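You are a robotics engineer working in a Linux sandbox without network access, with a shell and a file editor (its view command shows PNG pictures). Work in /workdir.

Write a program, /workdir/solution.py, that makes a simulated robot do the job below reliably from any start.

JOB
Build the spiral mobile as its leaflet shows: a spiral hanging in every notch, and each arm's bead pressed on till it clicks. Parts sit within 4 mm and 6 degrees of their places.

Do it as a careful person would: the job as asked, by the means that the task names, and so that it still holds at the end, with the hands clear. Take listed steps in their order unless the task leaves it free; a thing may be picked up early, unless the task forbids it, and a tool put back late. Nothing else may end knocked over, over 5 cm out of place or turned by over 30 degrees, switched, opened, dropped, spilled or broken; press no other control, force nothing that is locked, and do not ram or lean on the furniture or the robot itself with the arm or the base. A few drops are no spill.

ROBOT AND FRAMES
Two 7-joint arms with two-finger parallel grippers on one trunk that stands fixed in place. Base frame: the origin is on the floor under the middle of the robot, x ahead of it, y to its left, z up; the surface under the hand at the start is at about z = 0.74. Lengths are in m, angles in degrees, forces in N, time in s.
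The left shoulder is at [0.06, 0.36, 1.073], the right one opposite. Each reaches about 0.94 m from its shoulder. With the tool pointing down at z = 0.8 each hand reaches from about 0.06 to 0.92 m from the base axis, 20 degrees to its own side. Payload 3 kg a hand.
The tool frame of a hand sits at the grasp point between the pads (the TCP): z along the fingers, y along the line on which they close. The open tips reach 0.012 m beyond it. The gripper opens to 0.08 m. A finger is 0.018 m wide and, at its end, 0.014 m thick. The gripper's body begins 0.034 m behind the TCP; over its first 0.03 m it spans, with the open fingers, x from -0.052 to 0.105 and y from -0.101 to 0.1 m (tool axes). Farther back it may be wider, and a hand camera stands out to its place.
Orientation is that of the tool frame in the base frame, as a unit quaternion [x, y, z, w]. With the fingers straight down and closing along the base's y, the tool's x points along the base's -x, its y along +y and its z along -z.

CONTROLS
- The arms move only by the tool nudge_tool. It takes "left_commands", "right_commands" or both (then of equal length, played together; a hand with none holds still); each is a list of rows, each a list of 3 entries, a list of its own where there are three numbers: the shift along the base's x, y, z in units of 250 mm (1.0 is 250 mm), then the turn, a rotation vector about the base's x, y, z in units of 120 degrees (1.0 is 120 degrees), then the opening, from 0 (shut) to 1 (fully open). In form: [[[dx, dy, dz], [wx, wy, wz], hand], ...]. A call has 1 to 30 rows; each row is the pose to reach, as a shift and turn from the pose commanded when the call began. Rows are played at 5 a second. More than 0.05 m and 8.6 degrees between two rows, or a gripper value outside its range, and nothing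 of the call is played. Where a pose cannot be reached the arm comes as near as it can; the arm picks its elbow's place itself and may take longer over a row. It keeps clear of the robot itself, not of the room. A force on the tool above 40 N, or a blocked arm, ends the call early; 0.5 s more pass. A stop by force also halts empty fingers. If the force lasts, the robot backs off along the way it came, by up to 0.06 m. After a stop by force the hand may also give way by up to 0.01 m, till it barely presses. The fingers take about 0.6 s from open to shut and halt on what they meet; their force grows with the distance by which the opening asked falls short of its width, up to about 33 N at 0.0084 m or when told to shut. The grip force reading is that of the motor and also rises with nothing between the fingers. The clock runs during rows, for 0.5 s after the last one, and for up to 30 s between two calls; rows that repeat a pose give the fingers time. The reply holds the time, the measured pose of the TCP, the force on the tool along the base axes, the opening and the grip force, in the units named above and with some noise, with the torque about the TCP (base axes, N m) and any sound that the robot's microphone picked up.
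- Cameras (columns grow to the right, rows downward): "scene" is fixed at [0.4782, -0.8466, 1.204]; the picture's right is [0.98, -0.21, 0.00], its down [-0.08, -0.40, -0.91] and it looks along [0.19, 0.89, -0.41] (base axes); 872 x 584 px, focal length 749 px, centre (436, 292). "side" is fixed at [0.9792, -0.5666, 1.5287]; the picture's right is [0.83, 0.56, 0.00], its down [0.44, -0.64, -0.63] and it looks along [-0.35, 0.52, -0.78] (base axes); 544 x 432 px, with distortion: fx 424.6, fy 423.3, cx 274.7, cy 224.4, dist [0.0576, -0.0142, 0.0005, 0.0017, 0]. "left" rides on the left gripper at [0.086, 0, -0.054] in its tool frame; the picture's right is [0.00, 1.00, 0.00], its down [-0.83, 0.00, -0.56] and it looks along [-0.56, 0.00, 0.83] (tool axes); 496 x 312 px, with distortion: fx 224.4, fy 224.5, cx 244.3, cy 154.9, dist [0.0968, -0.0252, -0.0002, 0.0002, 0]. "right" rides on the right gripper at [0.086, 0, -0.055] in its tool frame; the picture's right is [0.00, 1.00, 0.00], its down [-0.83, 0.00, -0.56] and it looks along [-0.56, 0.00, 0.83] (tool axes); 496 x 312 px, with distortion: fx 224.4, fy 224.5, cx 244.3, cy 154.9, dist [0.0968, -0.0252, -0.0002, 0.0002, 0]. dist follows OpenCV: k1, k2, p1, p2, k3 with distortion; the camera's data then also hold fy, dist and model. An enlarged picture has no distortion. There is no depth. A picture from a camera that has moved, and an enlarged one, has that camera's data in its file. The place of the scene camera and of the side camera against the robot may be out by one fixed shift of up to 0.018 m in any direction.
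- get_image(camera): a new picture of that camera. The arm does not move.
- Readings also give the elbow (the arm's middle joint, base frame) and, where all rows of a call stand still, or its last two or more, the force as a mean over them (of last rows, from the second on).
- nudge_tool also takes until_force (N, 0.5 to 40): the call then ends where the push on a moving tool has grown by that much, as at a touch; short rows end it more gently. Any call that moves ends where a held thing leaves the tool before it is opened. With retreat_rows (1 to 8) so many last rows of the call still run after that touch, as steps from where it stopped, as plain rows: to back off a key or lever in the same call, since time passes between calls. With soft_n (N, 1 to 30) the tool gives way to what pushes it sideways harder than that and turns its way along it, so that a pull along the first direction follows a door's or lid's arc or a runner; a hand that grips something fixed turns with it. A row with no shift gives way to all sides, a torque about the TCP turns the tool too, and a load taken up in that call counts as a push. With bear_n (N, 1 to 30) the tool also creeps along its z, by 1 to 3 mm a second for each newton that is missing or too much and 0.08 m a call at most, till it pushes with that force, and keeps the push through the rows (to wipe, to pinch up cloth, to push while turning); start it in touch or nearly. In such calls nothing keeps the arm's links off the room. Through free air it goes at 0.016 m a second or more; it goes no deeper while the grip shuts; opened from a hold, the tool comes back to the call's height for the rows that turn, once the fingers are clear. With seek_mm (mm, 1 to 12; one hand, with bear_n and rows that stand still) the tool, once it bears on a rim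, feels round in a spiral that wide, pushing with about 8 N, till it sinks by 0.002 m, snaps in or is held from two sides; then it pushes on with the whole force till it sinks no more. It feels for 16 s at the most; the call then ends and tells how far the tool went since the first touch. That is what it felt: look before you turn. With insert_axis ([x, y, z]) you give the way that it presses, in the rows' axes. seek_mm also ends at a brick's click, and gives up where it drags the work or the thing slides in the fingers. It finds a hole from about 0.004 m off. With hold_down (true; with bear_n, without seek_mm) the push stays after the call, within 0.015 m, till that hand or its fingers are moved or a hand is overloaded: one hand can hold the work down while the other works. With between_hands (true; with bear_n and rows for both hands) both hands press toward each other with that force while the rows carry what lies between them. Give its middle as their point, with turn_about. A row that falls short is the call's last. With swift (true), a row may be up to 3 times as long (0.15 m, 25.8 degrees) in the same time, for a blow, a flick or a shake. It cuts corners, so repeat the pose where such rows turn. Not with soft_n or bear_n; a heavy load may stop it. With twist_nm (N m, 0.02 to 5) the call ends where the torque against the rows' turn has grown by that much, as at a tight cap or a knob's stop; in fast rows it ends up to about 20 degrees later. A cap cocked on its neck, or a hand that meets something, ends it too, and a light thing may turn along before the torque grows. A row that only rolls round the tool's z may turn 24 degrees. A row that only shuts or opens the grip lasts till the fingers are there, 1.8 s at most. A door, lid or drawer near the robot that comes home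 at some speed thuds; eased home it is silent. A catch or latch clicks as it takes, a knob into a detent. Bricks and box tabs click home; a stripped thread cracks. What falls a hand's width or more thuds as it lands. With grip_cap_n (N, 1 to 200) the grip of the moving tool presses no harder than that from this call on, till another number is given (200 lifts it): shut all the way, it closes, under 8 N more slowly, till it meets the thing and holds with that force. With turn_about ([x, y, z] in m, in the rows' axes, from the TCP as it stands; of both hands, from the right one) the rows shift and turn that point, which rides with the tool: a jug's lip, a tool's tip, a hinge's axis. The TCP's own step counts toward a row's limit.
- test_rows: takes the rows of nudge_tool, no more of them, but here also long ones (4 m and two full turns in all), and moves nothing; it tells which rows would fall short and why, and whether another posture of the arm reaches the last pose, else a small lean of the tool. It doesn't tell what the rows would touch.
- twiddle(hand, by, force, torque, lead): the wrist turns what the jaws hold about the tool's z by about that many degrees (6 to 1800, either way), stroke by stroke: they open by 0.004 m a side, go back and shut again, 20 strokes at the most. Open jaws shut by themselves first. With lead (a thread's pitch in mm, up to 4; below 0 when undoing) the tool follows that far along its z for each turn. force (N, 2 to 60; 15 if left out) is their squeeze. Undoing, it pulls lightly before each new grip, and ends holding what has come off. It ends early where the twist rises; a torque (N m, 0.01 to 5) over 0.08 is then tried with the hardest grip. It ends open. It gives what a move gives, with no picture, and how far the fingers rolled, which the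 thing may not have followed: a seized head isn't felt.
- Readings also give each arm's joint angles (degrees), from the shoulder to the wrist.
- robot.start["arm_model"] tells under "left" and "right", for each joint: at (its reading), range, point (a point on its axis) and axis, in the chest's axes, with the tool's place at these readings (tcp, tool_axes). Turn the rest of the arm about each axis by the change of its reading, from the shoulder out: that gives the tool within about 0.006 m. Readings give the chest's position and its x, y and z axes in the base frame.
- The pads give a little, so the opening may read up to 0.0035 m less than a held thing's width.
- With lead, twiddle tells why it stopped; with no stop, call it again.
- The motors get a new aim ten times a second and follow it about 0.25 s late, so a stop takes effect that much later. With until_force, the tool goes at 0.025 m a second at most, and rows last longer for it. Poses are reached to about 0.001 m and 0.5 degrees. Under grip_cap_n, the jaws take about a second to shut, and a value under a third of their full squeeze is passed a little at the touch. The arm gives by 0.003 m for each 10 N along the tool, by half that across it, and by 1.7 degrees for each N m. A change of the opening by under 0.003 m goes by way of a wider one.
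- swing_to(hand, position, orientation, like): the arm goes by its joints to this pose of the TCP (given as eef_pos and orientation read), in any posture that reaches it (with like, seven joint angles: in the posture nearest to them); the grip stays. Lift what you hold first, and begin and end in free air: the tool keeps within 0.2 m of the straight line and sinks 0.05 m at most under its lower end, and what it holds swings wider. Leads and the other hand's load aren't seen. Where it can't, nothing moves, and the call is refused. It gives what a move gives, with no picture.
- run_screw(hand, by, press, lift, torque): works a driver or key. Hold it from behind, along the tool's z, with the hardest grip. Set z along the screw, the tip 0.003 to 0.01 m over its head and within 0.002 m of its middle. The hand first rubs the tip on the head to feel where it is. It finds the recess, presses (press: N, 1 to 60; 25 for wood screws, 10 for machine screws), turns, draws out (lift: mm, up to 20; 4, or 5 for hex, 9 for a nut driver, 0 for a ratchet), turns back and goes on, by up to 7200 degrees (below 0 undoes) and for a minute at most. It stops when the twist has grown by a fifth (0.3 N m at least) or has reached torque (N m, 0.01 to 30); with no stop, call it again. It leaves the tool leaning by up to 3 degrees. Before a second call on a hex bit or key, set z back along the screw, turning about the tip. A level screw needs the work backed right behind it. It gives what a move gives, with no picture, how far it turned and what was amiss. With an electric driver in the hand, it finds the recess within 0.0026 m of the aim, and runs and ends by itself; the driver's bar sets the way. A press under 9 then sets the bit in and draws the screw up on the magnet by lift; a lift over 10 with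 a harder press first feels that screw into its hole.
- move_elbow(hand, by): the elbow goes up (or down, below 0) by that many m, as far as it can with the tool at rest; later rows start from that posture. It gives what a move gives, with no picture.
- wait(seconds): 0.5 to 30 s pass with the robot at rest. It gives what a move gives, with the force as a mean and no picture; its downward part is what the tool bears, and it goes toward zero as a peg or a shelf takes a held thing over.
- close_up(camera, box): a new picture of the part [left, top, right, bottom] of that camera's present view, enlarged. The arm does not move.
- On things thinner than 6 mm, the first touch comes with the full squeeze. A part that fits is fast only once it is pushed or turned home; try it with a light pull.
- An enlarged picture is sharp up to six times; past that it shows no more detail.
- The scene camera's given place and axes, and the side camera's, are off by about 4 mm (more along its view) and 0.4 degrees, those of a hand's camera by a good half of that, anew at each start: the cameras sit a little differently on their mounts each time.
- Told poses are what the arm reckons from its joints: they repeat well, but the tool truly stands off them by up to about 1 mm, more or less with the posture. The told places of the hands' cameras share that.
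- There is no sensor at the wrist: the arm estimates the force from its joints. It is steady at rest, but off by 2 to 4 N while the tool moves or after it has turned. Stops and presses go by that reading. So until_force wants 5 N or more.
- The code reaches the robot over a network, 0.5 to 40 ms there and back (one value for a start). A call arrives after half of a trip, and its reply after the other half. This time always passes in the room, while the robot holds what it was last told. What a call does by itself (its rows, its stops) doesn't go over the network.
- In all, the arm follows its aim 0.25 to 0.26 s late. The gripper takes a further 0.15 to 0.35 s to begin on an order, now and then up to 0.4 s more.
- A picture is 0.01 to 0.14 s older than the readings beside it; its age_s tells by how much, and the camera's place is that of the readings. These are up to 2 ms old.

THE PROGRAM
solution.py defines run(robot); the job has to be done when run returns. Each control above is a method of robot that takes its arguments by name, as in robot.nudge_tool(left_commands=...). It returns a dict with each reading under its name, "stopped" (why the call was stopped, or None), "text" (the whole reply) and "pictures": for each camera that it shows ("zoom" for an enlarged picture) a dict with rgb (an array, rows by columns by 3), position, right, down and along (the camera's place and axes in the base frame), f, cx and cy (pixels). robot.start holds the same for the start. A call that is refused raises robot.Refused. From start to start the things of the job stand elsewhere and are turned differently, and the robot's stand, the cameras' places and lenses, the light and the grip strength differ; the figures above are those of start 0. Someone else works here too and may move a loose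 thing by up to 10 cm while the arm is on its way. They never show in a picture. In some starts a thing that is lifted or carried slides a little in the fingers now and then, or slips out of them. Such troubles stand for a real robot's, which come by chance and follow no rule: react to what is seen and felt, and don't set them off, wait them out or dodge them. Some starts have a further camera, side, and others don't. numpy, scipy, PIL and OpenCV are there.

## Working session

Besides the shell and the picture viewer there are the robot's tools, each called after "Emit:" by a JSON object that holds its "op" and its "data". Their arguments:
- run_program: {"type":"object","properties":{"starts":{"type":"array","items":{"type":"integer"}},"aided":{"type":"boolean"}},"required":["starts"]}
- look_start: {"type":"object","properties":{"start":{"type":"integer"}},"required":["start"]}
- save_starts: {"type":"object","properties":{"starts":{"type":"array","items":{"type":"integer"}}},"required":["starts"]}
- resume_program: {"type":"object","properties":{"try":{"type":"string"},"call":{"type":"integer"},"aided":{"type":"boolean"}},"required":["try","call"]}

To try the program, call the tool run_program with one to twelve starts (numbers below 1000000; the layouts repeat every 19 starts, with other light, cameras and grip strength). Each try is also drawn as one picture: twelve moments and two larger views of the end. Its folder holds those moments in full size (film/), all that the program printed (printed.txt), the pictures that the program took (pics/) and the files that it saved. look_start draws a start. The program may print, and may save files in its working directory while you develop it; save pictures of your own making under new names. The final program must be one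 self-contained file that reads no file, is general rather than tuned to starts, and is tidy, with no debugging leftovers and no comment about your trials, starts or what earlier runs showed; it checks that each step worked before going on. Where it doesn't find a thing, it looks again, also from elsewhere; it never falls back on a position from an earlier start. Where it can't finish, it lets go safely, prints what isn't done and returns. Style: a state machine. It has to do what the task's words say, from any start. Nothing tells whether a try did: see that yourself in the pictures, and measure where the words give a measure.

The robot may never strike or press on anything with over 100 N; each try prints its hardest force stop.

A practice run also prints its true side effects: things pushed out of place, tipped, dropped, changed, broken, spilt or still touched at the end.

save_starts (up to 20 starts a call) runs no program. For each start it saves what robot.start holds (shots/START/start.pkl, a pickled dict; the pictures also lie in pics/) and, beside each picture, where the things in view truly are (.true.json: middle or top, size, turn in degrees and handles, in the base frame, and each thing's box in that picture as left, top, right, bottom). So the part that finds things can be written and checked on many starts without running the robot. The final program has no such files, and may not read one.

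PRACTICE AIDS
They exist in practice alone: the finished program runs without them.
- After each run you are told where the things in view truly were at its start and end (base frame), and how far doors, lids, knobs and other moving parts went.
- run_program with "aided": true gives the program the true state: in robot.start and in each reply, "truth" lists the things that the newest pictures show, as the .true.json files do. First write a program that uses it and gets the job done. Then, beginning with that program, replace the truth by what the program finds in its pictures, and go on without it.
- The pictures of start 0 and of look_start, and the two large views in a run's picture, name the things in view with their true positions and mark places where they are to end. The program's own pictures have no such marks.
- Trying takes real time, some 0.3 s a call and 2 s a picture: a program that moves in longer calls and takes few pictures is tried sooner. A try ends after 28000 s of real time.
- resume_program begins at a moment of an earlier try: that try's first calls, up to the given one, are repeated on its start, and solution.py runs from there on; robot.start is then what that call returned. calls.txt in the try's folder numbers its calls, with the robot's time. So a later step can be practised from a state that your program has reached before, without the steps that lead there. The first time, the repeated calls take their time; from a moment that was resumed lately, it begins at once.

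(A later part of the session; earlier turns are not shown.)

```bash
cd /workdir && cat src/d_find.py src/d_lost.py
```

```text
# ---------------------------------------------------------------- finding things in a picture

HUES = {"orange": (10, 38, 0.85), "yellow": (45, 70, 0.75), "green": (90, 150, 0.3),
        "blue": (-170, -130, 0.55), "purple": (-110, -55, 0.35)}


class Thing:
    def __init__(self, kind, pose, colour=None, merit=1.0):
        self.kind, self.pose, self.colour, self.merit = kind, pose, colour, merit

    def at(self, pose):
        return Thing(self.kind, pose, self.colour, self.merit)

    def outline(self, eye):
        if self.kind == "bead":
            return bead_outline(eye, self.colour)
        return {"post": post_outline, "hub": hub_outline, "arm": arm_outline, "spiral": ring_outline}[self.kind](eye)

    def fitted(self, shift, angle, views, pivot=None):
        """Its pose in these views, and the share of its outline that was found."""
        if self.kind == "bead":
            return fit_bead(self, shift, views, pivot)
        return fit_pose(self.outline, self.pose, shift, angle, views, None, pivot)

    @property
    def name(self):
        return f"{self.colour} {self.kind}" if self.colour else self.kind

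    @property
    def middle(self):
        return self.pose(X * {"arm": ARM_LEN / 2, "spiral": -0.0565}.get(self.kind, 0.0))


def extent(thing):
    """Points that span the outline by which a part is measured."""
    return thing.pose(thing.outline(np.array([0.3, 0.4, 0.5]))[:, :3])


def table_colour(view):
    """The commonest near-grey colour of the table under the camera."""
    grid = corners(np.arange(0.45, 0.8, 0.005), view.pose.p[1] * 0.6 + np.arange(-0.2, 0.2, 0.005), (TABLE,))
    colours = view.sample(view.project(grid[view.shows(grid)])[None])[0] + 1
    chroma, centre = np.log(colours / colours.mean(1, keepdims=True)), np.zeros(3)
    for width in (0.25, 0.15, 0.08, 0.05, 0.03):
        off = np.linalg.norm(chroma - centre, axis=1)
        near = off <= max(width, np.percentile(off, 10))
        centre = np.median(chroma[near], 0)
    return np.exp(centre) * np.percentile(colours[near].mean(1), 60)


class Classes:
    """Masks of the parts' colours in a view whose table is balanced to a grey of 128."""

    def __init__(self, view):
        self.view = view
        rgb = cv2.GaussianBlur(view.rgb, (0, 0), 0.7) + 2
        r, g, b = np.log(rgb).transpose(2, 0, 1)
        a, c = r - (g + b) / 2, 0.866 * (g - b)
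        hue, self.chroma, self.value = np.degrees(np.arctan2(c, a)), np.hypot(a, c), rgb.max(2) / 128
        self.open = view.covered == 0
        self.colour = {name: (hue > lo) & (hue < hi) & (self.chroma > least) & self.open
                       for name, (lo, hi, least) in HUES.items()}
        wood = (hue > 15) & (hue < 52) & (self.chroma > 0.22) & (self.chroma < 0.85) & self.open
        lighter = (hue - 35) / 8 + (self.value - 0.78) / 0.15
        self.light, self.dark = wood & (lighter > 0), wood & (lighter <= 0)
        self.grey = (self.chroma < 0.2) & self.open
        self.rim = cv2.dilate(np.pad(~self.open[1:-1, 1:-1], 1, constant_values=True).astype(np.uint8), np.ones((3, 3))) > 0

    def share(self, mask, points):
        """The share of the seen ones among these points that lie in the mask."""
        seen = points[self.view.shows(points, 1)]
        at = np.rint(self.view.project(seen)).astype(int)
        return float(mask[at[:, 1], at[:, 0]].mean()) if len(seen) else 0.0

    def blobs(self, mask, height, close=0, thin=0):
        """Each whole patch of the mask, laid on the level plane: middle, long direction, length, width, area."""
        mask = mask.astype(np.uint8)
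        for size, operation in ((close, cv2.MORPH_CLOSE), (thin, cv2.MORPH_OPEN)):
            if size:
                mask = cv2.morphologyEx(mask, operation, cv2.getStructuringElement(cv2.MORPH_ELLIPSE, (size, size)))
        labels = cv2.connectedComponents(mask)[1]
        for k, box in enumerate(ndimage.find_objects(labels), 1):
            rows, columns = np.nonzero(labels[box] == k)
            pixels = np.c_[columns + box[1].start, rows + box[0].start]
            if len(pixels) < 10 or self.rim[pixels[:, 1], pixels[:, 0]].any():
                continue
            points = self.view.on_level(pixels, height)
            cell = np.abs(np.cross(self.view.on_level(pixels + [1, 0], height) - points,
                                   self.view.on_level(pixels + [0, 1], height) - points)[:, 2])
            middle = np.average(points, 0, cell)
            spread, axes = np.linalg.eigh(np.cov((points - middle)[:, :2].T, aweights=cell))
            width, length = np.sqrt(12 * np.maximum(spread, 0))
            if norm(middle - self.view.pose.p) < 0.7:
                yield middle, np.r_[axes[:, 1], 0], length, width, cell.sum()


def around(centre, radius, count=24):
    return circle(centre, X, Y, radius, np.arange(count) * 360 / count)[0]


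def find_feet(classes):
    view, top = classes.view, TABLE + FOOT_H
    size = int(view.f * 0.04 / (view.pose.p[2] - top)) | 1
    level = cv2.morphologyEx(classes.value, cv2.MORPH_CLOSE, np.ones((size, size)))
    for middle, _, length, width, _ in classes.blobs((classes.value < 0.66 * level) & classes.grey, top):
        if 0.011 < width and length < 0.028 and classes.share(classes.grey, around(middle, 0.045)) > 0.9:
            fits = [fit_pose(socket_outline, flat(middle, yaw), (0.002, 0.002, 0), (0, 0, 12), [view]) for yaw in (0, 45)]
            pose, support = max(fits, key=lambda found: found[1])
            greys = [view.sample(view.project(around(pose.p, r, 48))[None]).mean(2)[0] for r in (0.025, 0.04, 0.058)]
            low, high = np.percentile(greys, (8, 92))
            if support > 0.7 and low > 0.72 * high and high < 135:
                yield Thing("foot", pose, merit=support)


def lying(middle, along):
    """The pose of a lying post."""
    return Pose(middle, np.c_[Z, np.cross(along, Z), along])


def find_posts(classes):
    for middle, along, length, width, area in classes.blobs(classes.dark, TABLE + POST[0] / 2, 3, 3):
        if 0.155 < length < 0.22 and 0.012 < width < 0.042 and area > 0.8 * length * width:
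            pose, support = fit_pose(post_outline, lying(middle, along), (0, 0.003, 0.004), (2, 0, 0), [classes.view])
            if support > 0.5:
                yield Thing("post", pose, merit=support)


def find_standing_posts(classes):
    eye, top = classes.view.pose.p, TABLE + FOOT_H
    for middle, along, length, _, _ in classes.blobs(classes.dark, top, 3, 3):
        base = middle - along * np.sign(along @ (middle - eye)) * length / 2
        for yaw in (0, 30, 60) if length > 0.03 else ():
            guess = flat(base + Z * (POST[2] / 2 - SOCKET_DEPTH), yaw)
            pose, support = fit_pose(standing_post_outline, guess, (0.008, 0.008, 0), (1, 1, 10), [classes.view])
            if support > 0.7:
                yield Thing("post", pose, merit=support)


def find_hubs(classes, height=TABLE + HUB[2] / 2):
    size = int(classes.view.f * 0.016 / (classes.view.pose.p[2] - height)) | 1
    sides = cv2.dilate(classes.light.astype(np.uint8), np.ones((size, size))) > 0
    for middle, _, length, width, area in classes.blobs(classes.light, height + 0.01, 3, size):
        if 0.04 < width and length < 0.125 and area > 0.8 * length * width:
            fits = [fit_pose(hub_outline, flat([*middle[:2], height], yaw), (0.007, 0.007, 0), (0, 0, 10), [classes.view])
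                    for yaw in (0, 30, 60)]
            pose, support = max(fits, key=lambda found: found[1])
            if support > 0.5 and classes.share(classes.light, around(pose(Z * HUB[2] / 2), 0.02)) > 0.85:
                yield Thing("hub", pose, merit=support)


def find_arms(classes, height=TABLE + ARM_LIES):
    view, found = classes.view, []
    offsets = np.arange(0.001, ARM_LEN + 0.012, 0.002)
    wood = (offsets > PIN_LEN) & (offsets < ARM_LEN)
    notch = np.min([np.abs(offsets - n) for n in NOTCH.values()], 0) < NOTCH_W / 2
    pattern = np.where(notch, -2.0, np.where(wood, 1.0, -1.0))
    for middle, along, length, width, _ in classes.blobs(classes.light, height):
        if not (0.022 < length < 0.13 and width < 0.016 and length > 2.2 * width):
            continue
        if any(norm(np.cross(middle - arm.pose.p, arm.pose.R[:, 0])) < 0.008 and norm(middle - arm.middle) < 0.07 for arm in found):
            continue
        guesses = [flat(middle - heading(yaw) * back, yaw) for back in np.arange(0.01, 0.112, 0.002)
                   for yaw in azimuth_of(along) + np.array([-4, 0, 4, 176, 180, 184])]
        points = np.array([guess(np.outer(offsets, X)) for guess in guesses])
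        match = view.sample(view.project(points), classes.light.astype(np.float32)) @ pattern / np.sum(pattern > 0)
        if match.max() > 0.55 and view.shows(points[np.argmax(match)]).all():
            guess = guesses[np.argmax(match)]
            pose, support = fit_pose(arm_outline, guess, (0.002, 0.002, 0), (0, 0, 2), [view], None, guess * Pose(X * 0.06))
            on_table = classes.share(classes.grey, pose(corners(np.arange(0.015, 0.09, 0.005), (-0.012, 0.012), (0,)))) > 0.6
            beside = pose(corners(np.arange(0.015, 0.11, 0.005), (-0.008, 0.008), (0,)))
            if any(classes.share(mask, beside) > 0.2 for mask in classes.colour.values()):
                continue
            if support > 0.6 and on_table == (height < TABLE + ARM_LIES):
                found.append(Thing("arm", pose, merit=support * match.max()))
    return found


def find_fallen_arms(classes):
    return find_arms(classes, TABLE + ARM_R)


def find_spirals(classes):
    for colour, mask in classes.colour.items():
        for middle, along, length, width, area in classes.blobs(mask, TABLE + COIL_R, 3):
            if not (0.085 < length < 0.145 and 0.018 < width < 0.05 and area > 0.7 * length * width):
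                continue
            found = []
            for end in (along, -along):
                guess = flat(middle + end * 0.077, azimuth_of(end))
                pose, support = fit_pose(ring_outline, guess, (0.004, 0.003, 0), 0, [classes.view])
                pose = flat(pose.p, azimuth_of(pose.p - middle))
                cord = classes.share(mask, spaced(pose(-X * 0.016), pose(-X * 0.026), 8))
                if support > 0.45 and classes.share(classes.light, around(pose.p, RING_R)) > 0.25:
                    found.append(Thing("spiral", pose, colour, support * (1 + cord) / 2))
            if found:
                yield max(found, key=lambda thing: thing.merit)


def find_beads(classes):
    for colour in COLOURS:
        for middle, _, length, width, _ in classes.blobs(classes.colour[colour], TABLE + BEAD_LIES, 3):
            if 0.011 < width < 0.025 and length < 0.036 and classes.share(classes.grey, around(middle, 0.022)) > 0.6:
                pose, support = fit_bead(Thing("bead", Pose(middle), colour), (0.002, 0.002, 0), [classes.view])
                if support > 0.4:
                    yield Thing("bead", pose, colour, support)


def find_leaflets(classes):
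    """The leaflet, by its printed row of beads and then by its grid."""
    row = CARD_UP * 0.0893
    dots = {colour: [b[0] for b in classes.blobs(classes.colour[colour], TABLE + row[2]) if b[2] < 0.035]
            for colour in ("purple", "blue", "green")}
    for purple in dots["purple"]:
        for green in dots["green"]:
            if abs(norm(purple - green) - 0.081) < 0.007 and any(norm(b - (purple + 2 * green) / 3) < 0.006 for b in dots["blue"]):
                guess = flat(purple, azimuth_of(purple - green) - 90) * Pose(-row - Y * 0.1603)
                pose, support = fit_pose(leaflet_outline, guess, (0.003, 0.003, 0), (0, 0, 2), [classes.view])
                if support > 0.2:
                    yield Thing("leaflet", pose, merit=support)


FINDERS = (find_posts, find_hubs, find_arms, find_fallen_arms, find_spirals, find_beads)


def behind_leaflet(leaflet, point, eye):
    """Whether the leaflet stands between the eye and the point."""
    a, b = leaflet.pose.inverse()([eye, point])
    normal = np.cross(CARD_UP, Y)
    if (a @ normal) * (b @ normal) > 0:
        return False
    hit = a + (b - a) * (a @ normal) / ((a - b) @ normal)
    return abs(hit[1]) < CARD_HALF + 0.005 and hit @ CARD_UP < CARD_HIGH


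# ---------------------------------------------------------------- finding a part however it has fallen

# Each kind as a rod of one colour: half its length, its radius, and the height of its axis when it lies.
RODS = {"post": (0.089, 0.009, 0.009), "hub": (0.029, 0.029, 0.022), "arm": (0.056, 0.004, 0.004),
        "spiral": (0.05, 0.0135, 0.014), "bead": (0.009, 0.009, 0.007)}
SURE = 2.0


def blank(image, view, body):
    """Clears those parts of an image that these balls cover."""
    depths = (body[:, :3] - view.pose.p) @ view.pose.R[:, 2]
    for pixel, depth, radius in zip(view.project(body[:, :3]), depths, body[:, 3]):
        if depth > 0.03:
            cv2.circle(image, tuple(np.rint(pixel).astype(int).tolist()), int(view.f * radius / depth) + 1, 0, -1)


def evidence(view, part):
    """An image that is 1 where the part's colour shows, below 0 where another does, and 0 where nothing can be seen."""
    classes = Classes(view)
    mask = classes.colour[part.colour] if part.colour else classes.dark if part.kind == "post" else classes.light
    if part.kind == "spiral":
        size = int(view.f * 0.013 / (view.pose.p[2] - TABLE)) | 1
        mask = cv2.morphologyEx(mask.astype(np.uint8), cv2.MORPH_CLOSE, cv2.getStructuringElement(cv2.MORPH_ELLIPSE, (size, size)))
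    image = (np.where(mask, 1, np.where(classes.grey, -1, -0.4)) * ~classes.rim).astype(np.float32)
    blank(image, view, view.screens)
    return image


def rod_scores(middles, ways, kind, sights):
    """How well rods at these places fill the patches of colour in the views, with none of it around them."""
    half, radius, height = RODS[kind]
    lengthwise, across = np.linspace(-1, 1, 4 + int(half / 0.008)) * (half - radius / 2), np.array([-0.7, 0, 0.7]) * radius
    groups = [(1.0, lengthwise, across), (-0.4, lengthwise, np.outer((-1, 1), radius + np.array([0.001, 0.004])).ravel()),
              (-0.3, np.outer((-1, 1), half + np.array([0.002, 0.006])).ravel(), across)]
    scores = -1.5 * (middles[:, 2] - TABLE - height)
    for view, image in sights:
        sides = unit(np.cross(ways, middles - view.pose.p))
        for weight, along, aside in groups:
            points = middles[:, None] + corners(along, aside, (0,))[:, :2] @ np.stack([ways, sides], 1)
            values = view.sample(view.project(points), image)
            scores += weight * (values if weight > 0 else np.maximum(values, 0)).mean(1) / len(sights)
    return scores


def best_rod(kind, sights, possible, random):
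    """The score, middle and direction of the rod that fits best, by annealed sampling."""
    half, radius, height = RODS[kind]
    steep, middles = half > 2 * radius, np.zeros((0, 3))
    for view, image in sights:
        pixels = np.argwhere(image > 0.5)[:, ::-1]
        if len(pixels) > 10:
            seeds = view.on_level(random.choice(pixels, 20000), TABLE + height + random.exponential(0.015, (20000, 1)))
            middles = np.vstack([middles, seeds[possible(seeds)][:4000]])
    if not len(middles):
        return -1.0, None, None
    ways = unit(random.standard_normal(middles.shape) * [1, 1, 0.25 * steep])
    for spread in (0.008, 0.006, 0.004, 0.003, 0.002, 0.0014, 0.001, 0.0007, 0.0005, 0):
        scores = rod_scores(middles, ways, kind, sights)
        elite = np.argsort(-scores)[:60 if spread > 0.003 else 15]
        if not spread:
            return scores[elite[0]], middles[elite[0]], ways[elite[0]]
        picks = np.r_[elite, random.choice(elite, 1500)]
        noise = random.normal(0, spread, (2, len(picks), 3)) * (np.arange(len(picks)) >= len(elite))[:, None]
        middles, ways = middles[picks] + noise[0], unit(ways[picks] * half + noise[1] * [1, 1, steep])
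        middles[:, 2] = np.maximum(middles[:, 2], TABLE + height - 0.002 + np.abs(ways[:, 2]) * (half - radius))


def find_rods(views, part, possible):
    """Scores, middles and directions of all that looks like the part at possible places, the likeliest first."""
    images, random = [evidence(view, part) for view in views], np.random.default_rng(0)
    half, radius, _ = RODS[part.kind]
    for _ in range(7):
        sights = [(view, cv2.GaussianBlur(image, (0, 0), 1.2)) for view, image in zip(views, images)]
        score, middle, way = best_rod(part.kind, sights, possible, random)
        if score < 0.25:
            return
        yield score, middle, way
        for view, image in zip(views, images):
            blank(image, view, balls(middle + np.outer(np.linspace(-1, 1, 30) * (half - radius), way), 1.2 * radius))


def postures(kind, middle, way):
    """The poses that a part can have along a rod, with how far (m, degrees) each may be off."""
    for ahead in (way, -way):
        side = unit(np.cross(Z, ahead))
        rod = Pose(middle, np.c_[ahead, side, np.cross(ahead, side)])
        if kind == "spiral":
            yield from ((rod * Pose(X * 0.078, turn(X * roll)), 0.0055, (20, 4, 0)) for roll in (0, 45, 90, -45))
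        elif kind == "arm":
            yield rod * Pose(-X * 0.065), (0.004, 0.002, 0.002), (0, 2, 1.5)
    if kind == "post":
        propped = middle[2] > TABLE + 0.014
        for roll in (0, 30, -30) if propped else (0,):
            yield rod * Pose(R=turn(X * roll) @ turn(-Y * 90)), (0.003, 0.003, 0.005), (2, 2, 12 * propped)
    elif kind == "hub":
        for tip, yaws in ((0, 90), (90, 360), (180, 90)):
            yield from ((flat(middle, yaw) * Pose(R=turn(Y * tip)), 0.006, 8) for yaw in range(0, yaws, 30))
    elif kind == "bead":
        yield Pose(middle), (0.002, 0.002, 0.003), 0


def dent_scores(bead, view, holes):
    """How much better than a full circle the bead's outline is explained by a cap cut off at each of these holes."""
    eye = unit(view.pose.p - bead.pose.p)
    across = unit(np.cross(eye, X + 0.3 * Y))
    ways = circle(np.zeros(3), across, np.cross(eye, across), 1.0, np.arange(0, 360, 10))[0]
    spokes = bead.pose.p + ways[:, None] * np.arange(0.006, 0.0125, 0.0001)[:, None]
    reach = (view.sample(view.project(spokes), evidence(view, bead)) > 0.5).sum(1) * 0.0001
    cut = BEAD_R * np.cos(np.maximum(np.arccos(BEAD_LIES / BEAD_R) - np.arccos(np.clip(holes @ ways.T, -1, 1)), 0))
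    any_circle = np.c_[np.ones(len(ways)), ways]
    dents = np.eye(len(ways)) - any_circle @ np.linalg.pinv(any_circle, 1e-6)
    return (np.abs(reach @ dents).sum() - np.abs((reach - cut) @ dents).sum(1)) * 200


def hole_of(bead, views):
    """Which way a bead's hole faces: it shows as a dark dot or a dent, and the bead lies lower when it is below."""
    holes = np.array([turn(Z * azimuth) @ turn(-Y * tilt) @ -Z for tilt in range(45, 181, 5) for azimuth in range(0, 360, 6)])
    flats = unit(np.cross(holes, [0.3, 0.5, 0.1]))
    rims = np.array([circle(hole * BEAD_LIES, u, np.cross(hole, u), 0.004, np.arange(0, 360, 45))[0] for hole, u in zip(holes, flats)])
    scores = np.full(len(holes), np.clip(1000 * (bead.pose.p[2] - TABLE - (BEAD_R + BEAD_LIES) / 2), -1.5, 1))
    for view in views:
        if view.shows(bead.pose.p) and not screened(bead.pose.p, view.pose.p, view.screens)[0]:
            dot = view.sample(view.project(bead.pose.p + holes[:, None] * BEAD_LIES)).max(2)[:, 0]
            rim = np.percentile(view.sample(view.project(bead.pose.p + rims)).max(2), 25, axis=1)
            facing = holes @ unit(view.pose.p - bead.pose.p) > 0.25
            scores += facing * 2 * (0.85 - dot / (rim + 1)) + dent_scores(bead, view, holes)
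    return holes[np.argmax(scores)] if scores.max() > 0.1 else -Z


def find_fallen(views, part, possible):
    """The parts like this one that lie in these views from several sides, in whatever posture."""
    for score, middle, way in find_rods(views, part, possible):
        fits = [part.at(guess).fitted(shift, angle, views) for guess, shift, angle in postures(part.kind, middle, way)]
        pose, support = max(fits, key=lambda found: found[1])
        in_view = any(view.shows(extent(part.at(pose))).mean() >= 0.7 for view in views)
        if support < 0.35 or support + score < (1.35 if part.kind == "bead" else 1.1) or not in_view:
            continue
        if part.kind == "spiral":
            ahead = unit(pose.p - middle)
            side = unit(np.cross(pose.R[:, 2] * np.sign(pose.R[2, 2]), ahead))
            pose = Pose(pose.p, np.c_[ahead, side, np.cross(ahead, side)])
        elif part.kind == "bead":
            hole = hole_of(part.at(pose), views)
            pose = flat(pose.p, azimuth_of(hole)) * Pose(R=turn(-Y * np.degrees(np.arccos(np.clip(-hole[2], -1, 1)))))
        yield Thing(part.kind, pose, part.colour, SURE)
```

```bash
cd /workdir && cat src/e_plan.py
```

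```text
# ---------------------------------------------------------------- reach and clearance

def balls(points, radius):
    points = np.atleast_2d(points)
    return np.c_[points, np.broadcast_to(radius, len(points))]


def carried(pose, body):
    return np.c_[pose(body[:, :3]), body[:, 3]]


def gap_between(a, b):
    if not len(a) or not len(b):
        return 1.0
    return float(np.min(distance.cdist(a[:, :3], b[:, :3]) - a[:, 3:] - b[:, 3]))


# The forearm bulges toward the other arm. Its balls: back from the wrist, to that side, radius.
FOREARM = np.array([[0, 0, 0.058], [0, 0.045, 0.058], [0, 0.08, 0.056], [0.05, 0.085, 0.048], [0.10, 0.075, 0.046],
                    [0.15, 0.06, 0.052], [0.20, 0.02, 0.062], [0.25, 0, 0.06], [0.30, 0, 0.06]])
WRIST = np.vstack([balls(np.outer(np.linspace(-0.135, -0.28, 5), Z), 0.051), balls(corners((0,), (-0.068, 0.068), (-0.122,)), 0.026)])
PALM = np.vstack([balls(corners((0,), np.linspace(-0.075, 0.075, 5), (-0.06, -0.08)), 0.034),
                  balls([[0.092, 0, -0.064], [0.06, 0, -0.085], [-0.03, 0, -0.083]], 0.026)])


class Chain:
    """The joints of one arm, from the robot's own model."""

    def __init__(self, model, chest):
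        self.at, self.limits = np.array(model["at"]), np.array(model["range"])
        self.points, self.axes = chest(model["point"]), unit(model["axis"]) @ chest.R.T
        self.tool = chest * Pose(model["tcp"], np.array(model["tool_axes"]).T)
        self.shoulder = self.points[0]
        self.back = np.sign(self.axes[4] @ (self.points[3] - self.points[4]))
        self.inward = -np.sign(self.shoulder[1] * self.axes[1, 1])

    def forward(self, q):
        """The tool's pose, and a point and the axis of each joint."""
        R, p, points, axes = np.eye(3), np.zeros(3), np.empty((7, 3)), np.empty((7, 3))
        for k in range(7):
            points[k], axes[k] = R @ self.points[k] + p, R @ self.axes[k]
            R = R @ turn(self.axes[k] * (q[k] - self.at[k]))
            p = points[k] - R @ self.points[k]
        return Pose(p, R) * self.tool, points, axes

    def links(self, q):
        """The tool's pose, and balls that cover the arm from the shoulder to the wrist."""
        tool, points, axes = self.forward(q)
        forearm = points[4] + FOREARM[:, :2] @ [self.back * axes[4], self.inward * axes[5]]
        return tool, np.vstack([balls(np.linspace(points[0], points[2], 5), 0.075),
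                                balls(points[3] + np.outer((-0.055, 0, 0.055), axes[3]), 0.065),
                                balls(forearm, FOREARM[:, 2]), balls((points[4] + tool(-Z * 0.207)) / 2, 0.054)])

    def body(self, q, opening):
        """Balls that cover the arm and its hand."""
        tool, links = self.links(q)
        fingers = balls(corners((0,), np.array([-1, 1]) * (opening / 2 + 0.01), (0, -0.02)), 0.017)
        return np.vstack([links, carried(tool, np.vstack([WRIST, PALM, fingers]))])

    def margin(self, q):
        """How many degrees a posture keeps from the joints' limits and from a stretched elbow."""
        return min(np.min(q - self.limits[:, 0]), np.min(self.limits[:, 1] - q), q[3] - 40)

    def solve(self, goal, q, settle=0):
        """The posture near q that reaches the goal, or None. Settling steps ease it away from the limits."""
        middle, half = self.limits.mean(1), np.ptp(self.limits, axis=1) / 2
        for k in range(settle + 25):
            tool, points, axes = self.forward(q)
            error = np.r_[goal.p - tool.p, 0.3 * np.radians(turn_of(goal.R @ tool.R.T))]
            if k >= settle and norm(error) < 3e-4:
                return q if self.margin(q) > 6 else None
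            J = np.vstack([np.cross(axes, tool.p - points).T, 0.3 * axes.T])
            inverse = J.T @ np.linalg.inv(J @ J.T + 2e-4 * np.eye(6))
            ease = -(k < settle) * (0.3 * ((q - middle) / half) ** 7 + 0.003 * np.eye(7)[2] * q[2])
            step = inverse @ error + ease - inverse @ (J @ ease)
            q = np.clip(q + np.degrees(step) * min(1, 0.35 / (np.abs(step).max() + 1e-9)), *self.limits.T)
        return None

    def swung(self, q):
        """This posture, and then those for the same tool pose with the elbow ever further out."""
        goal = self.forward(q)[0]
        for _ in range(6):
            yield q
            tool, points, axes = self.forward(q)
            free = np.linalg.svd(np.vstack([np.cross(axes, tool.p - points).T, axes.T]))[2][-1]
            out = np.cross(Z, goal.p - self.shoulder) * self.shoulder[1]
            q = self.solve(goal, q + 15 * free * np.sign((self.forward(q + free)[1][3] - points[3]) @ out))
            if q is None:
                return

    def posture(self, goal, *then):
        """A posture for the goal, elbow up, from which the further poses are reached too; or None."""
        flange = goal(-Z * 0.207) - self.shoulder
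        if norm(flange) > 0.8:
            return None
        best, best_merit = None, -1e9
        for twist, bend in ((0, 55), (-100, 70), (100, 70)):
            q = np.array([azimuth_of(flange) * self.axes[0, 2], 20, 0, 110, twist, bend, 0.0])
            tool, _, axes = self.forward(q)
            q[6] = np.clip(wrap(turn_of(goal.R @ tool.R.T) @ axes[6] + 45) - 45, *(self.limits[6] + [10, -10]))
            path = [self.solve(goal, q, 14)]
            for pose in then:
                path.append(None if path[-1] is None else self.solve(pose, path[-1]))
            if path[-1] is not None:
                merit = min(min(self.margin(q), 30, np.hypot(q[5], 0.3 * q[4])) for q in path) - abs(path[0][2]) / 10
                if merit > best_merit:
                    best, best_merit = path[0], merit
            if best_merit > 12 or (twist == 0 and goal.R[2, 2] < -0.95):
                break
        return best


def block(xs, ys, zs, pitch=0.0):
    low, high = np.sort([xs, ys, zs], axis=1).T
    return (low + high) / 2, (high - low) / 2, turn(Y * pitch)


HAND_BLOCKS = [block((-0.023, 0.023), (-0.101, 0.101), (-0.050, -0.034)),
               block((-0.031, 0.031), (-0.103, 0.103), (-0.105, -0.050)),
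               block((-0.053, 0.0), (-0.04, 0.04), (-0.104, -0.062)),
               block((0.083, 0.103), (-0.013, 0.013), (-0.078, -0.050), -45),
               block((0.027, 0.088), (-0.007, 0.007), (-0.0925, -0.0805), -26)]


FINGER = np.array([[0.0, 0.0145, -0.008, 0.012], [0.007, 0.0175, -0.013, -0.008], [0.007, 0.0205, -0.02, -0.013],
                   [0.007, 0.0235, -0.027, -0.02], [0.007, 0.027, -0.034, -0.027]])


def hand_gap(tool, opening, obstacles):
    """The least distance from a hand, with its camera and wrist, to the obstacles' balls and the table."""
    gap = min(tool(middle)[2] - np.abs(tool.R[2] @ R) @ half for middle, half, R in HAND_BLOCKS) - TABLE
    local = carried(tool.inverse(), obstacles)
    local = local[np.linalg.norm(local[:, :3] + Z * 0.14, axis=1) - local[:, 3] < 0.25]
    if not len(local):
        return min(gap, 0.1)
    for middle, half, R in HAND_BLOCKS:
        outside = np.maximum(np.abs((local[:, :3] - middle) @ R) - half, 0)
        gap = min(gap, np.min(np.linalg.norm(outside, axis=1) - local[:, 3]))
    x, y, z = np.abs(local[:, :1]), np.abs(local[:, 1:2]) - opening / 2, local[:, 2:3]
    outside = np.sqrt(np.maximum(x - 0.0095, 0) ** 2 + (y - np.clip(y, *FINGER.T[:2])) ** 2 + (z - np.clip(z, *FINGER.T[2:])) ** 2)
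    return min(gap, np.min(outside - local[:, 3:]), gap_between(WRIST, local))


def links_gap(links, obstacles):
    """The same for the arm from the elbow on, less a margin for its own choice of posture."""
    links = links[5:]
    return min(gap_between(links, obstacles), np.min(links[:, 2] - links[:, 3]) - TABLE) - 0.006


SIGNS = corners((-1, 0, 1), (-1, 0, 1), (-1, 0, 1))
BODIES = {
    "foot": np.vstack([balls(around(-Z * 0.008, r, n), 0.008) for r, n in ((0.063, 40), (0.04, 16))]
                      + [balls(around(-Z * 0.022, 0.063, 40), 0.008)]),
    "post": balls(np.linspace(-Z * 0.08, Z * 0.08, 17), 0.0115),
    "hub": np.vstack([balls(SIGNS * (HUB / 2 - 0.006), 0.007), balls(np.zeros(3), 0.022)]),
    "arm": balls(np.linspace(X * 0.003, X * 0.117, 20), 0.0045),
    "spiral": np.vstack([balls(np.linspace(-X * (COIL_FROM + 0.012), -X * (COIL_TO - 0.012), 9), COIL_R + 0.0005),
                         balls(around(np.zeros(3), RING_R, 10), 0.004)]),
    "bead": balls(np.zeros(3), BEAD_R),
    "leaflet": balls(np.array([Y * y + CARD_UP * up + X * 0.008 for y in np.linspace(-0.2, 0.2, 21)
                               for up in np.linspace(0.005, CARD_HIGH - 0.01, 16)]), 0.011),
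}


def body_of(things):
    return np.vstack([np.zeros((0, 4))] + [carried(thing.pose, BODIES[thing.kind]) for thing in things])


class Mobile:
    """What is built so far. Arm k sticks out of the hub's face at the hub's yaw + 90 k degrees."""

    def __init__(self, foot):
        self.foot, self.post, self.hub = foot, None, None
        self.arms, self.spirals, self.beads = set(), set(), set()

    def turned(self, yaw):
        """How it would stand, upright, with the hub at this yaw."""
        mobile = Mobile(flat(self.foot.p, yaw))
        mobile.post = mobile.seat_of_post()
        mobile.hub = mobile.seat_of_hub()
        mobile.arms, mobile.spirals, mobile.beads = self.arms, self.spirals, self.beads
        return mobile

    def when_due(self, kind, place, yaw):
        """How it will stand at that place when it is the turn of a part of this kind."""
        mobile = Mobile(flat(place)).turned(yaw)
        if kind in ("spiral", "bead"):
            mobile.arms, mobile.spirals = set(range(4)), set(product(range(4), NOTCH))
        if kind == "hub":
            mobile.hub = None
        return self if kind == "post" else mobile

    def stand(self, post):
        """Takes in where the post was seen; the foot is under it."""
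        self.post, self.foot = post, flat([*post(Z * (SOCKET_DEPTH - POST[2]) / 2)[:2], self.foot.p[2]], post.yaw)

    def settle(self, hub):
        """Takes in where the hub was seen; the post leans to it."""
        self.hub = hub
        self.post = Pose(self.seat_of_post().p + (hub.p - self.foot.p) * [0.5, 0.5, 0], hub.R)

    def seat_of_post(self):
        return self.foot * Pose(Z * (POST[2] / 2 - SOCKET_DEPTH))

    def seat_of_hub(self):
        return self.post * Pose(Z * (POST[2] / 2 - HUB_DEPTH + HUB[2] / 2))

    def seat_of_arm(self, k, droop=0.0):
        bottom = Pose(X * (HUB[0] / 2 - BORE_DEPTH) + Z * BORE_UP, turn(Y * droop))
        return self.hub * flat((0, 0, 0), 90 * k) * bottom * flat(X * ARM_LEN, 180)

    def arm(self, k):
        return self.seat_of_arm(k, 2.5)

    def parts(self):
        parts = [Thing(kind, pose) for kind, pose in (("foot", self.foot), ("post", self.post), ("hub", self.hub)) if pose]
        parts += [Thing("arm", self.arm(k)) for k in self.arms]
        parts += [Thing("spiral", hanging(self.arm(k), NOTCH[notch]), COLOURS[k] if notch == "outer" else "orange")
                  for k, notch in self.spirals]
        return parts + [Thing("bead", bead_seat(self.arm(k)), COLOURS[k]) for k in self.beads]


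def hanging(arm, along, drop=RING_R - RING_TUBE - NOTCH_R):
    """The pose of a spiral whose ring is around the arm, so far from its tip and so far under its axis."""
    inward = heading(arm.yaw)
    return Pose(arm(X * along) - Z * drop, np.c_[Z, np.cross(-inward, Z), -inward])


def bead_seat(arm):
    return arm * Pose(X * (PIN_LEN - BEAD_LIES), np.c_[Z, Y, -X])


def lowest(R):
    """The height of the TCP at which the tips of a tool with these axes just clear the table."""
    return TABLE + 0.001 + np.abs(R[2]) @ [0.008, 0.02, 0.0125]


def askew(kind, up):
    """By how many degrees a part is tipped, given the room's upward direction in its own axes."""
    if kind in ("bead", "hub"):
        return np.degrees(np.arccos(np.clip(up[..., 2], -1, 1)))
    return np.degrees(np.abs(np.arcsin(np.clip(up[..., 2 if kind == "post" else 0], -1, 1))))


def roll_of(spiral):
    return wrap(np.degrees(np.arctan2(*spiral.pose.R[2, 1:])), 180)


def lies_well(thing):
    """Whether a part lies in the posture in which it is taken for building in."""
    if thing.kind == "spiral" and abs(roll_of(thing)) > 13:
        return False
    return askew(thing.kind, thing.pose.R[2]) < {"bead": 40, "hub": 15, "spiral": 6}.get(thing.kind, 3.5)


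def righting(thing, R):
    """The turn of a tool with these axes that best rights the part in its fingers, and the tip that remains."""
    tilts, start = np.radians(np.arange(-18, 55, 2)), np.arcsin(R[2, 0])
    ups = np.c_[np.sin(tilts), 0 * tilts, -np.cos(tilts)] @ R.T @ thing.pose.R
    left = np.maximum(askew(thing.kind, ups), 20 if thing.kind in ("bead", "hub") else 0)
    best = np.argmin(left + np.abs(tilts - start))
    return turn(R[:, 1] * np.degrees(tilts[best] - start)), left[best]


def grasps(thing, for_use):
    """Ways to take a lying part, best first, as (tool pose, openings): to build it in, or merely to move it."""
    pose, yaw, well, ways = thing.pose, thing.pose.yaw, lies_well(thing), []

    def add(point, azimuths, tilts, ahead, openings, cost=0.0, rise=0.0):
        for azimuth, tilt in product(azimuths, tilts):
            R = lean(azimuth, tilt, ahead)
            height = max(point[2] + rise, lowest(R))
            back = heading(azimuth) * (height - point[2]) / 2 * (tilt > 36)
            effort = cost + abs(tilt - tilts[0]) / 10 + abs(wrap(azimuth)) / 150
            effort += 0 if well else max(righting(thing, R)[1], 35 * (thing.kind in ("bead", "hub"))) / 3
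            ways.append((effort, Pose([*(point - back)[:2], height], R), openings))

    if for_use and not well:
        return []
    if thing.kind == "post":
        for along, shift in product((pose.R[:, 2], -pose.R[:, 2]), (0.0, -0.015, 0.015, -0.03)):
            point, azimuths = pose.p + along * shift, [azimuth_of(along)]
            if for_use:
                add(point, azimuths, (35, 28, 20), True, (0.04, 0.03), abs(shift) * 60)
            else:
                add(point, azimuths, (0, 10, 18), False, (0.04, 0.03), abs(shift) * 60)
                add(point + along * shift, azimuths, (0, 20), True, (0.04, 0.03), abs(shift) * 120 + 2)
    elif thing.kind == "hub":
        azimuths = [azimuth_of(side) + 90 * way for side in pose.R.T[:2] if abs(side[2]) < 0.5 for way in (1, -1)]
        add(pose.p, azimuths, (0, 8, 15, 22), False, (0.078, 0.068), 0.0, 0.009)
        add(pose.p, azimuths, (0, 8, 15, 22) if well else (20, 36, 52), True, (0.078, 0.068), 1.0, 0.009 * well)
    elif thing.kind == "arm":
        tilts = (15, 8, 0, 20) if well and pose.p[2] > TABLE + ARM_LIES / 2 else (0, 8)
        add(pose(X * 0.0505), [yaw], tilts, False, (0.024, 0.018), rise=0.0025)
        for along, ahead in () if for_use else product((0.06, 0.045, 0.085, 0.1, 0.018, 0.113), (False, True)):
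            add(pose(X * along), [yaw, yaw + 180], (0, 15, 30)[:2 + ahead], ahead, (0.024, 0.018, 0.014),
                1 + abs(along - 0.06) * 60 + ahead, 0.0035)
    elif thing.kind == "spiral":
        if for_use:
            add(pose(-X * 0.045), [yaw], (0, 5, 10), True, (0.046, 0.04, 0.035))
        for back, ahead in () if for_use else product((0.07, 0.09, 0.05, 0.11, 0.122), (True, False)):
            add(pose(-X * back), [yaw, yaw + 180], (0, 10, 20, 28, 45)[:4 + ahead], ahead, (0.046, 0.04, 0.035),
                abs(back - 0.07) * 30 + 0.5 * (not ahead))
    else:
        add(pose.p, np.arange(0, 360, 30), (0,), True, (0.04, 0.03))
        add(pose.p, np.arange(0, 360, 30), (0, 8, 15), False, (0.04, 0.03), 0.3)
        if not for_use:
            add(pose.p, np.arange(-120, 121, 15), (22, 30, 42, 52), True, (0.04, 0.03, 0.025), 2.5)
    return [way[1:] for way in sorted(ways, key=lambda way: way[0])]


def backed(tool, far):
    """The tool on its way to or from a grasp: above it, or behind it if it leans much."""
    return tool.shifted(far * (Z if tool.R[2, 2] < -0.8 else -tool.R[:, 2]))


HOVER = 0.11
Grasp = namedtuple("Grasp", "tool opening posture gap")


def check_grasp(chain, tool, openings, obstacles, least=0.002, posture=None):
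    """The grasp with its clearance, if the hand gets straight to it, in the given posture or any; else None."""
    gaps = [hand_gap(tool, opening, obstacles) for opening in openings]
    opening, gap = next(way for way in zip(openings, gaps) if way[1] > min(0.004, max(gaps) - 0.001))
    hover = backed(tool, HOVER)
    for height in np.arange(0.02, 0.22, 0.02):
        if gap < least:
            return None
        gap = min(gap, hand_gap(backed(tool, height), opening, obstacles))
    first = chain.posture(hover, tool) if posture is None else chain.solve(hover, posture)
    if first is None or gap < least:
        return None
    best, best_gap = None, least
    for q in chain.swung(first) if posture is None else [first]:
        low = chain.solve(tool, q)
        if low is None or best_gap > 0.02:
            break
        arm_gap = min(links_gap(chain.links(between)[1], obstacles) for between in np.linspace(low, q, 3))
        if arm_gap > best_gap:
            best, best_gap = q, arm_gap
    return None if best is None else Grasp(tool, opening, best, min(gap, best_gap))


def best_grasp(chain, thing, for_use, obstacles, accept=lambda tool: True):
    """The first grasp with ample clearance, or else the clearest one."""
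    best = None
    for tool, openings in grasps(thing, for_use):
        grasp = check_grasp(chain, tool, openings, obstacles, best.gap + 0.002 if best else 0.002)
        if grasp and accept(tool):
            best = grasp
            if best.gap > 0.006:
                break
    return best


class Floor:
    """A map of where the table is bare, apart from the mobile's own parts."""
    CELL, LOW = 0.005, np.array([0.3, -0.7])

    def __init__(self):
        self.grid = corners(0.3 + self.CELL * np.arange(150), -0.7 + self.CELL * np.arange(280), (TABLE,))
        self.bare = np.zeros(len(self.grid), bool)
        self.distance = self.from_edge = None

    def add(self, classes):
        seen = classes.view.shows(self.grid, 2) & (np.linalg.norm(self.grid - classes.view.pose.p, axis=1) < 0.6)
        at = np.rint(classes.view.project(self.grid[seen])).astype(int)
        self.bare[seen] |= (classes.grey & (classes.value > 0.4))[at[:, 1], at[:, 0]]

    def finish(self, things, foot, leaflet):
        bare = self.bare.copy()
        for x, y, z, radius in body_of([thing for thing in things if thing.pose.p[2] < TABLE + ARM_LIES - 0.002 or thing.kind == "hub"]):
            bare |= np.hypot(self.grid[:, 0] - x, self.grid[:, 1] - y) < radius + 0.008 + 0.6 * (z - TABLE)
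        bare |= np.linalg.norm((self.grid - foot.p)[:, :2], axis=1) < FOOT_R
        if leaflet:
            local = leaflet.pose.inverse()(self.grid)
            bare &= (local[:, 0] < 0) | (np.abs(local[:, 1]) > CARD_HALF)
        bare = ndimage.binary_closing(bare.reshape(150, 280), np.ones((2, 2)))
        self.distance, self.from_edge = (ndimage.distance_transform_edt(np.pad(mask, 1))[1:-1, 1:-1] * self.CELL
                                         for mask in (bare, ndimage.binary_fill_holes(bare)))

    def read(self, chart, points):
        at = (np.asarray(points)[..., :2] - self.LOW) / self.CELL
        return ndimage.map_coordinates(chart, np.moveaxis(np.atleast_2d(at), -1, 0), order=1)

    def room(self, points):
        """The distance from these points to the table's edge or to the nearest foreign thing."""
        return self.read(self.distance, points)

    def inland(self, points):
        return self.read(self.from_edge, points)


def off_path(points, a, b):
    """The level distances of points from the straight way between a and b."""
    points, a, way = np.atleast_2d(points)[:, :2], a[:2], (b - a)[:2]
    share = np.clip((points - a) @ way / (way @ way + 1e-9), 0, 1)
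    return np.linalg.norm(points - a - np.outer(share, way), axis=1)


def room_to_take(thing, places):
    """How far these places are from the hand and wrist that take a part, beyond what the mobile needs there."""
    grip, side, needed = {"spiral": (-0.045, 1, 0.175), "arm": (0.05, -1, 0.155), "bead": (0, 1, 0.165),
                          "hub": (0, -1, 0.125), "post": (0, -1, 0)}[thing.kind]
    grip = thing.pose(X * grip)
    return off_path(places, grip, grip + 0.09 * unit([0.06, 0.36 * side, grip[2]] - grip)) - needed


def in_the_way(thing, start, place, margin=0.0):
    """Whether a part lies where the foot is drawn along, or too near the mobile to be picked up later."""
    body = body_of([thing])
    return np.min(off_path(body, start, place) - body[:, 3]) < FOOT_R + 0.008 + margin or room_to_take(thing, place)[0] < margin


def choose_place(chain, floor, things, foot, leaflet):
    """Where the mobile is best built: in reach, over the table, and clear of the parts that are still to be picked."""
    places = corners(np.arange(0.57, 0.78, 0.01), np.arange(-0.22, 0.16, 0.01), (foot.p[2],))
    places = places[np.linalg.norm((places - chain.shoulder)[:, :2], axis=1) < 0.735]
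    room = floor.room(np.linspace(foot.p, places, 12))
    cost = 3 * np.linalg.norm(places - foot.p, axis=1)
    cost += 100 * ((room.min(0) < np.minimum(FOOT_R + 0.005, room[0] - 0.003)) | (room[-1] < FOOT_R + 0.015))
    cost += 4 * np.mean([floor.room(places - X * back) < 0.01 for back in np.arange(0.12, 0.2, 0.01)], 0)
    if leaflet:
        cost += 100 * np.maximum(0, 0.14 + leaflet.pose.inverse()(places)[:, 0])
    for thing in things:
        if thing.kind != "post":
            moving = {"bead": 0.4, "hub": 0.7, "spiral": 3.0, "arm": 20.0}[thing.kind]
            cramped = {"spiral": 1 - room_to_take(thing, places) / 0.06, "arm": 1 - room_to_take(thing, places) / 0.03}.get(thing.kind, 0)
            cost += np.where([in_the_way(thing, foot.p, place) for place in places], moving, 1.5 * np.maximum(cramped, 0) ** 2)
    return places[np.argmin(cost)]
```

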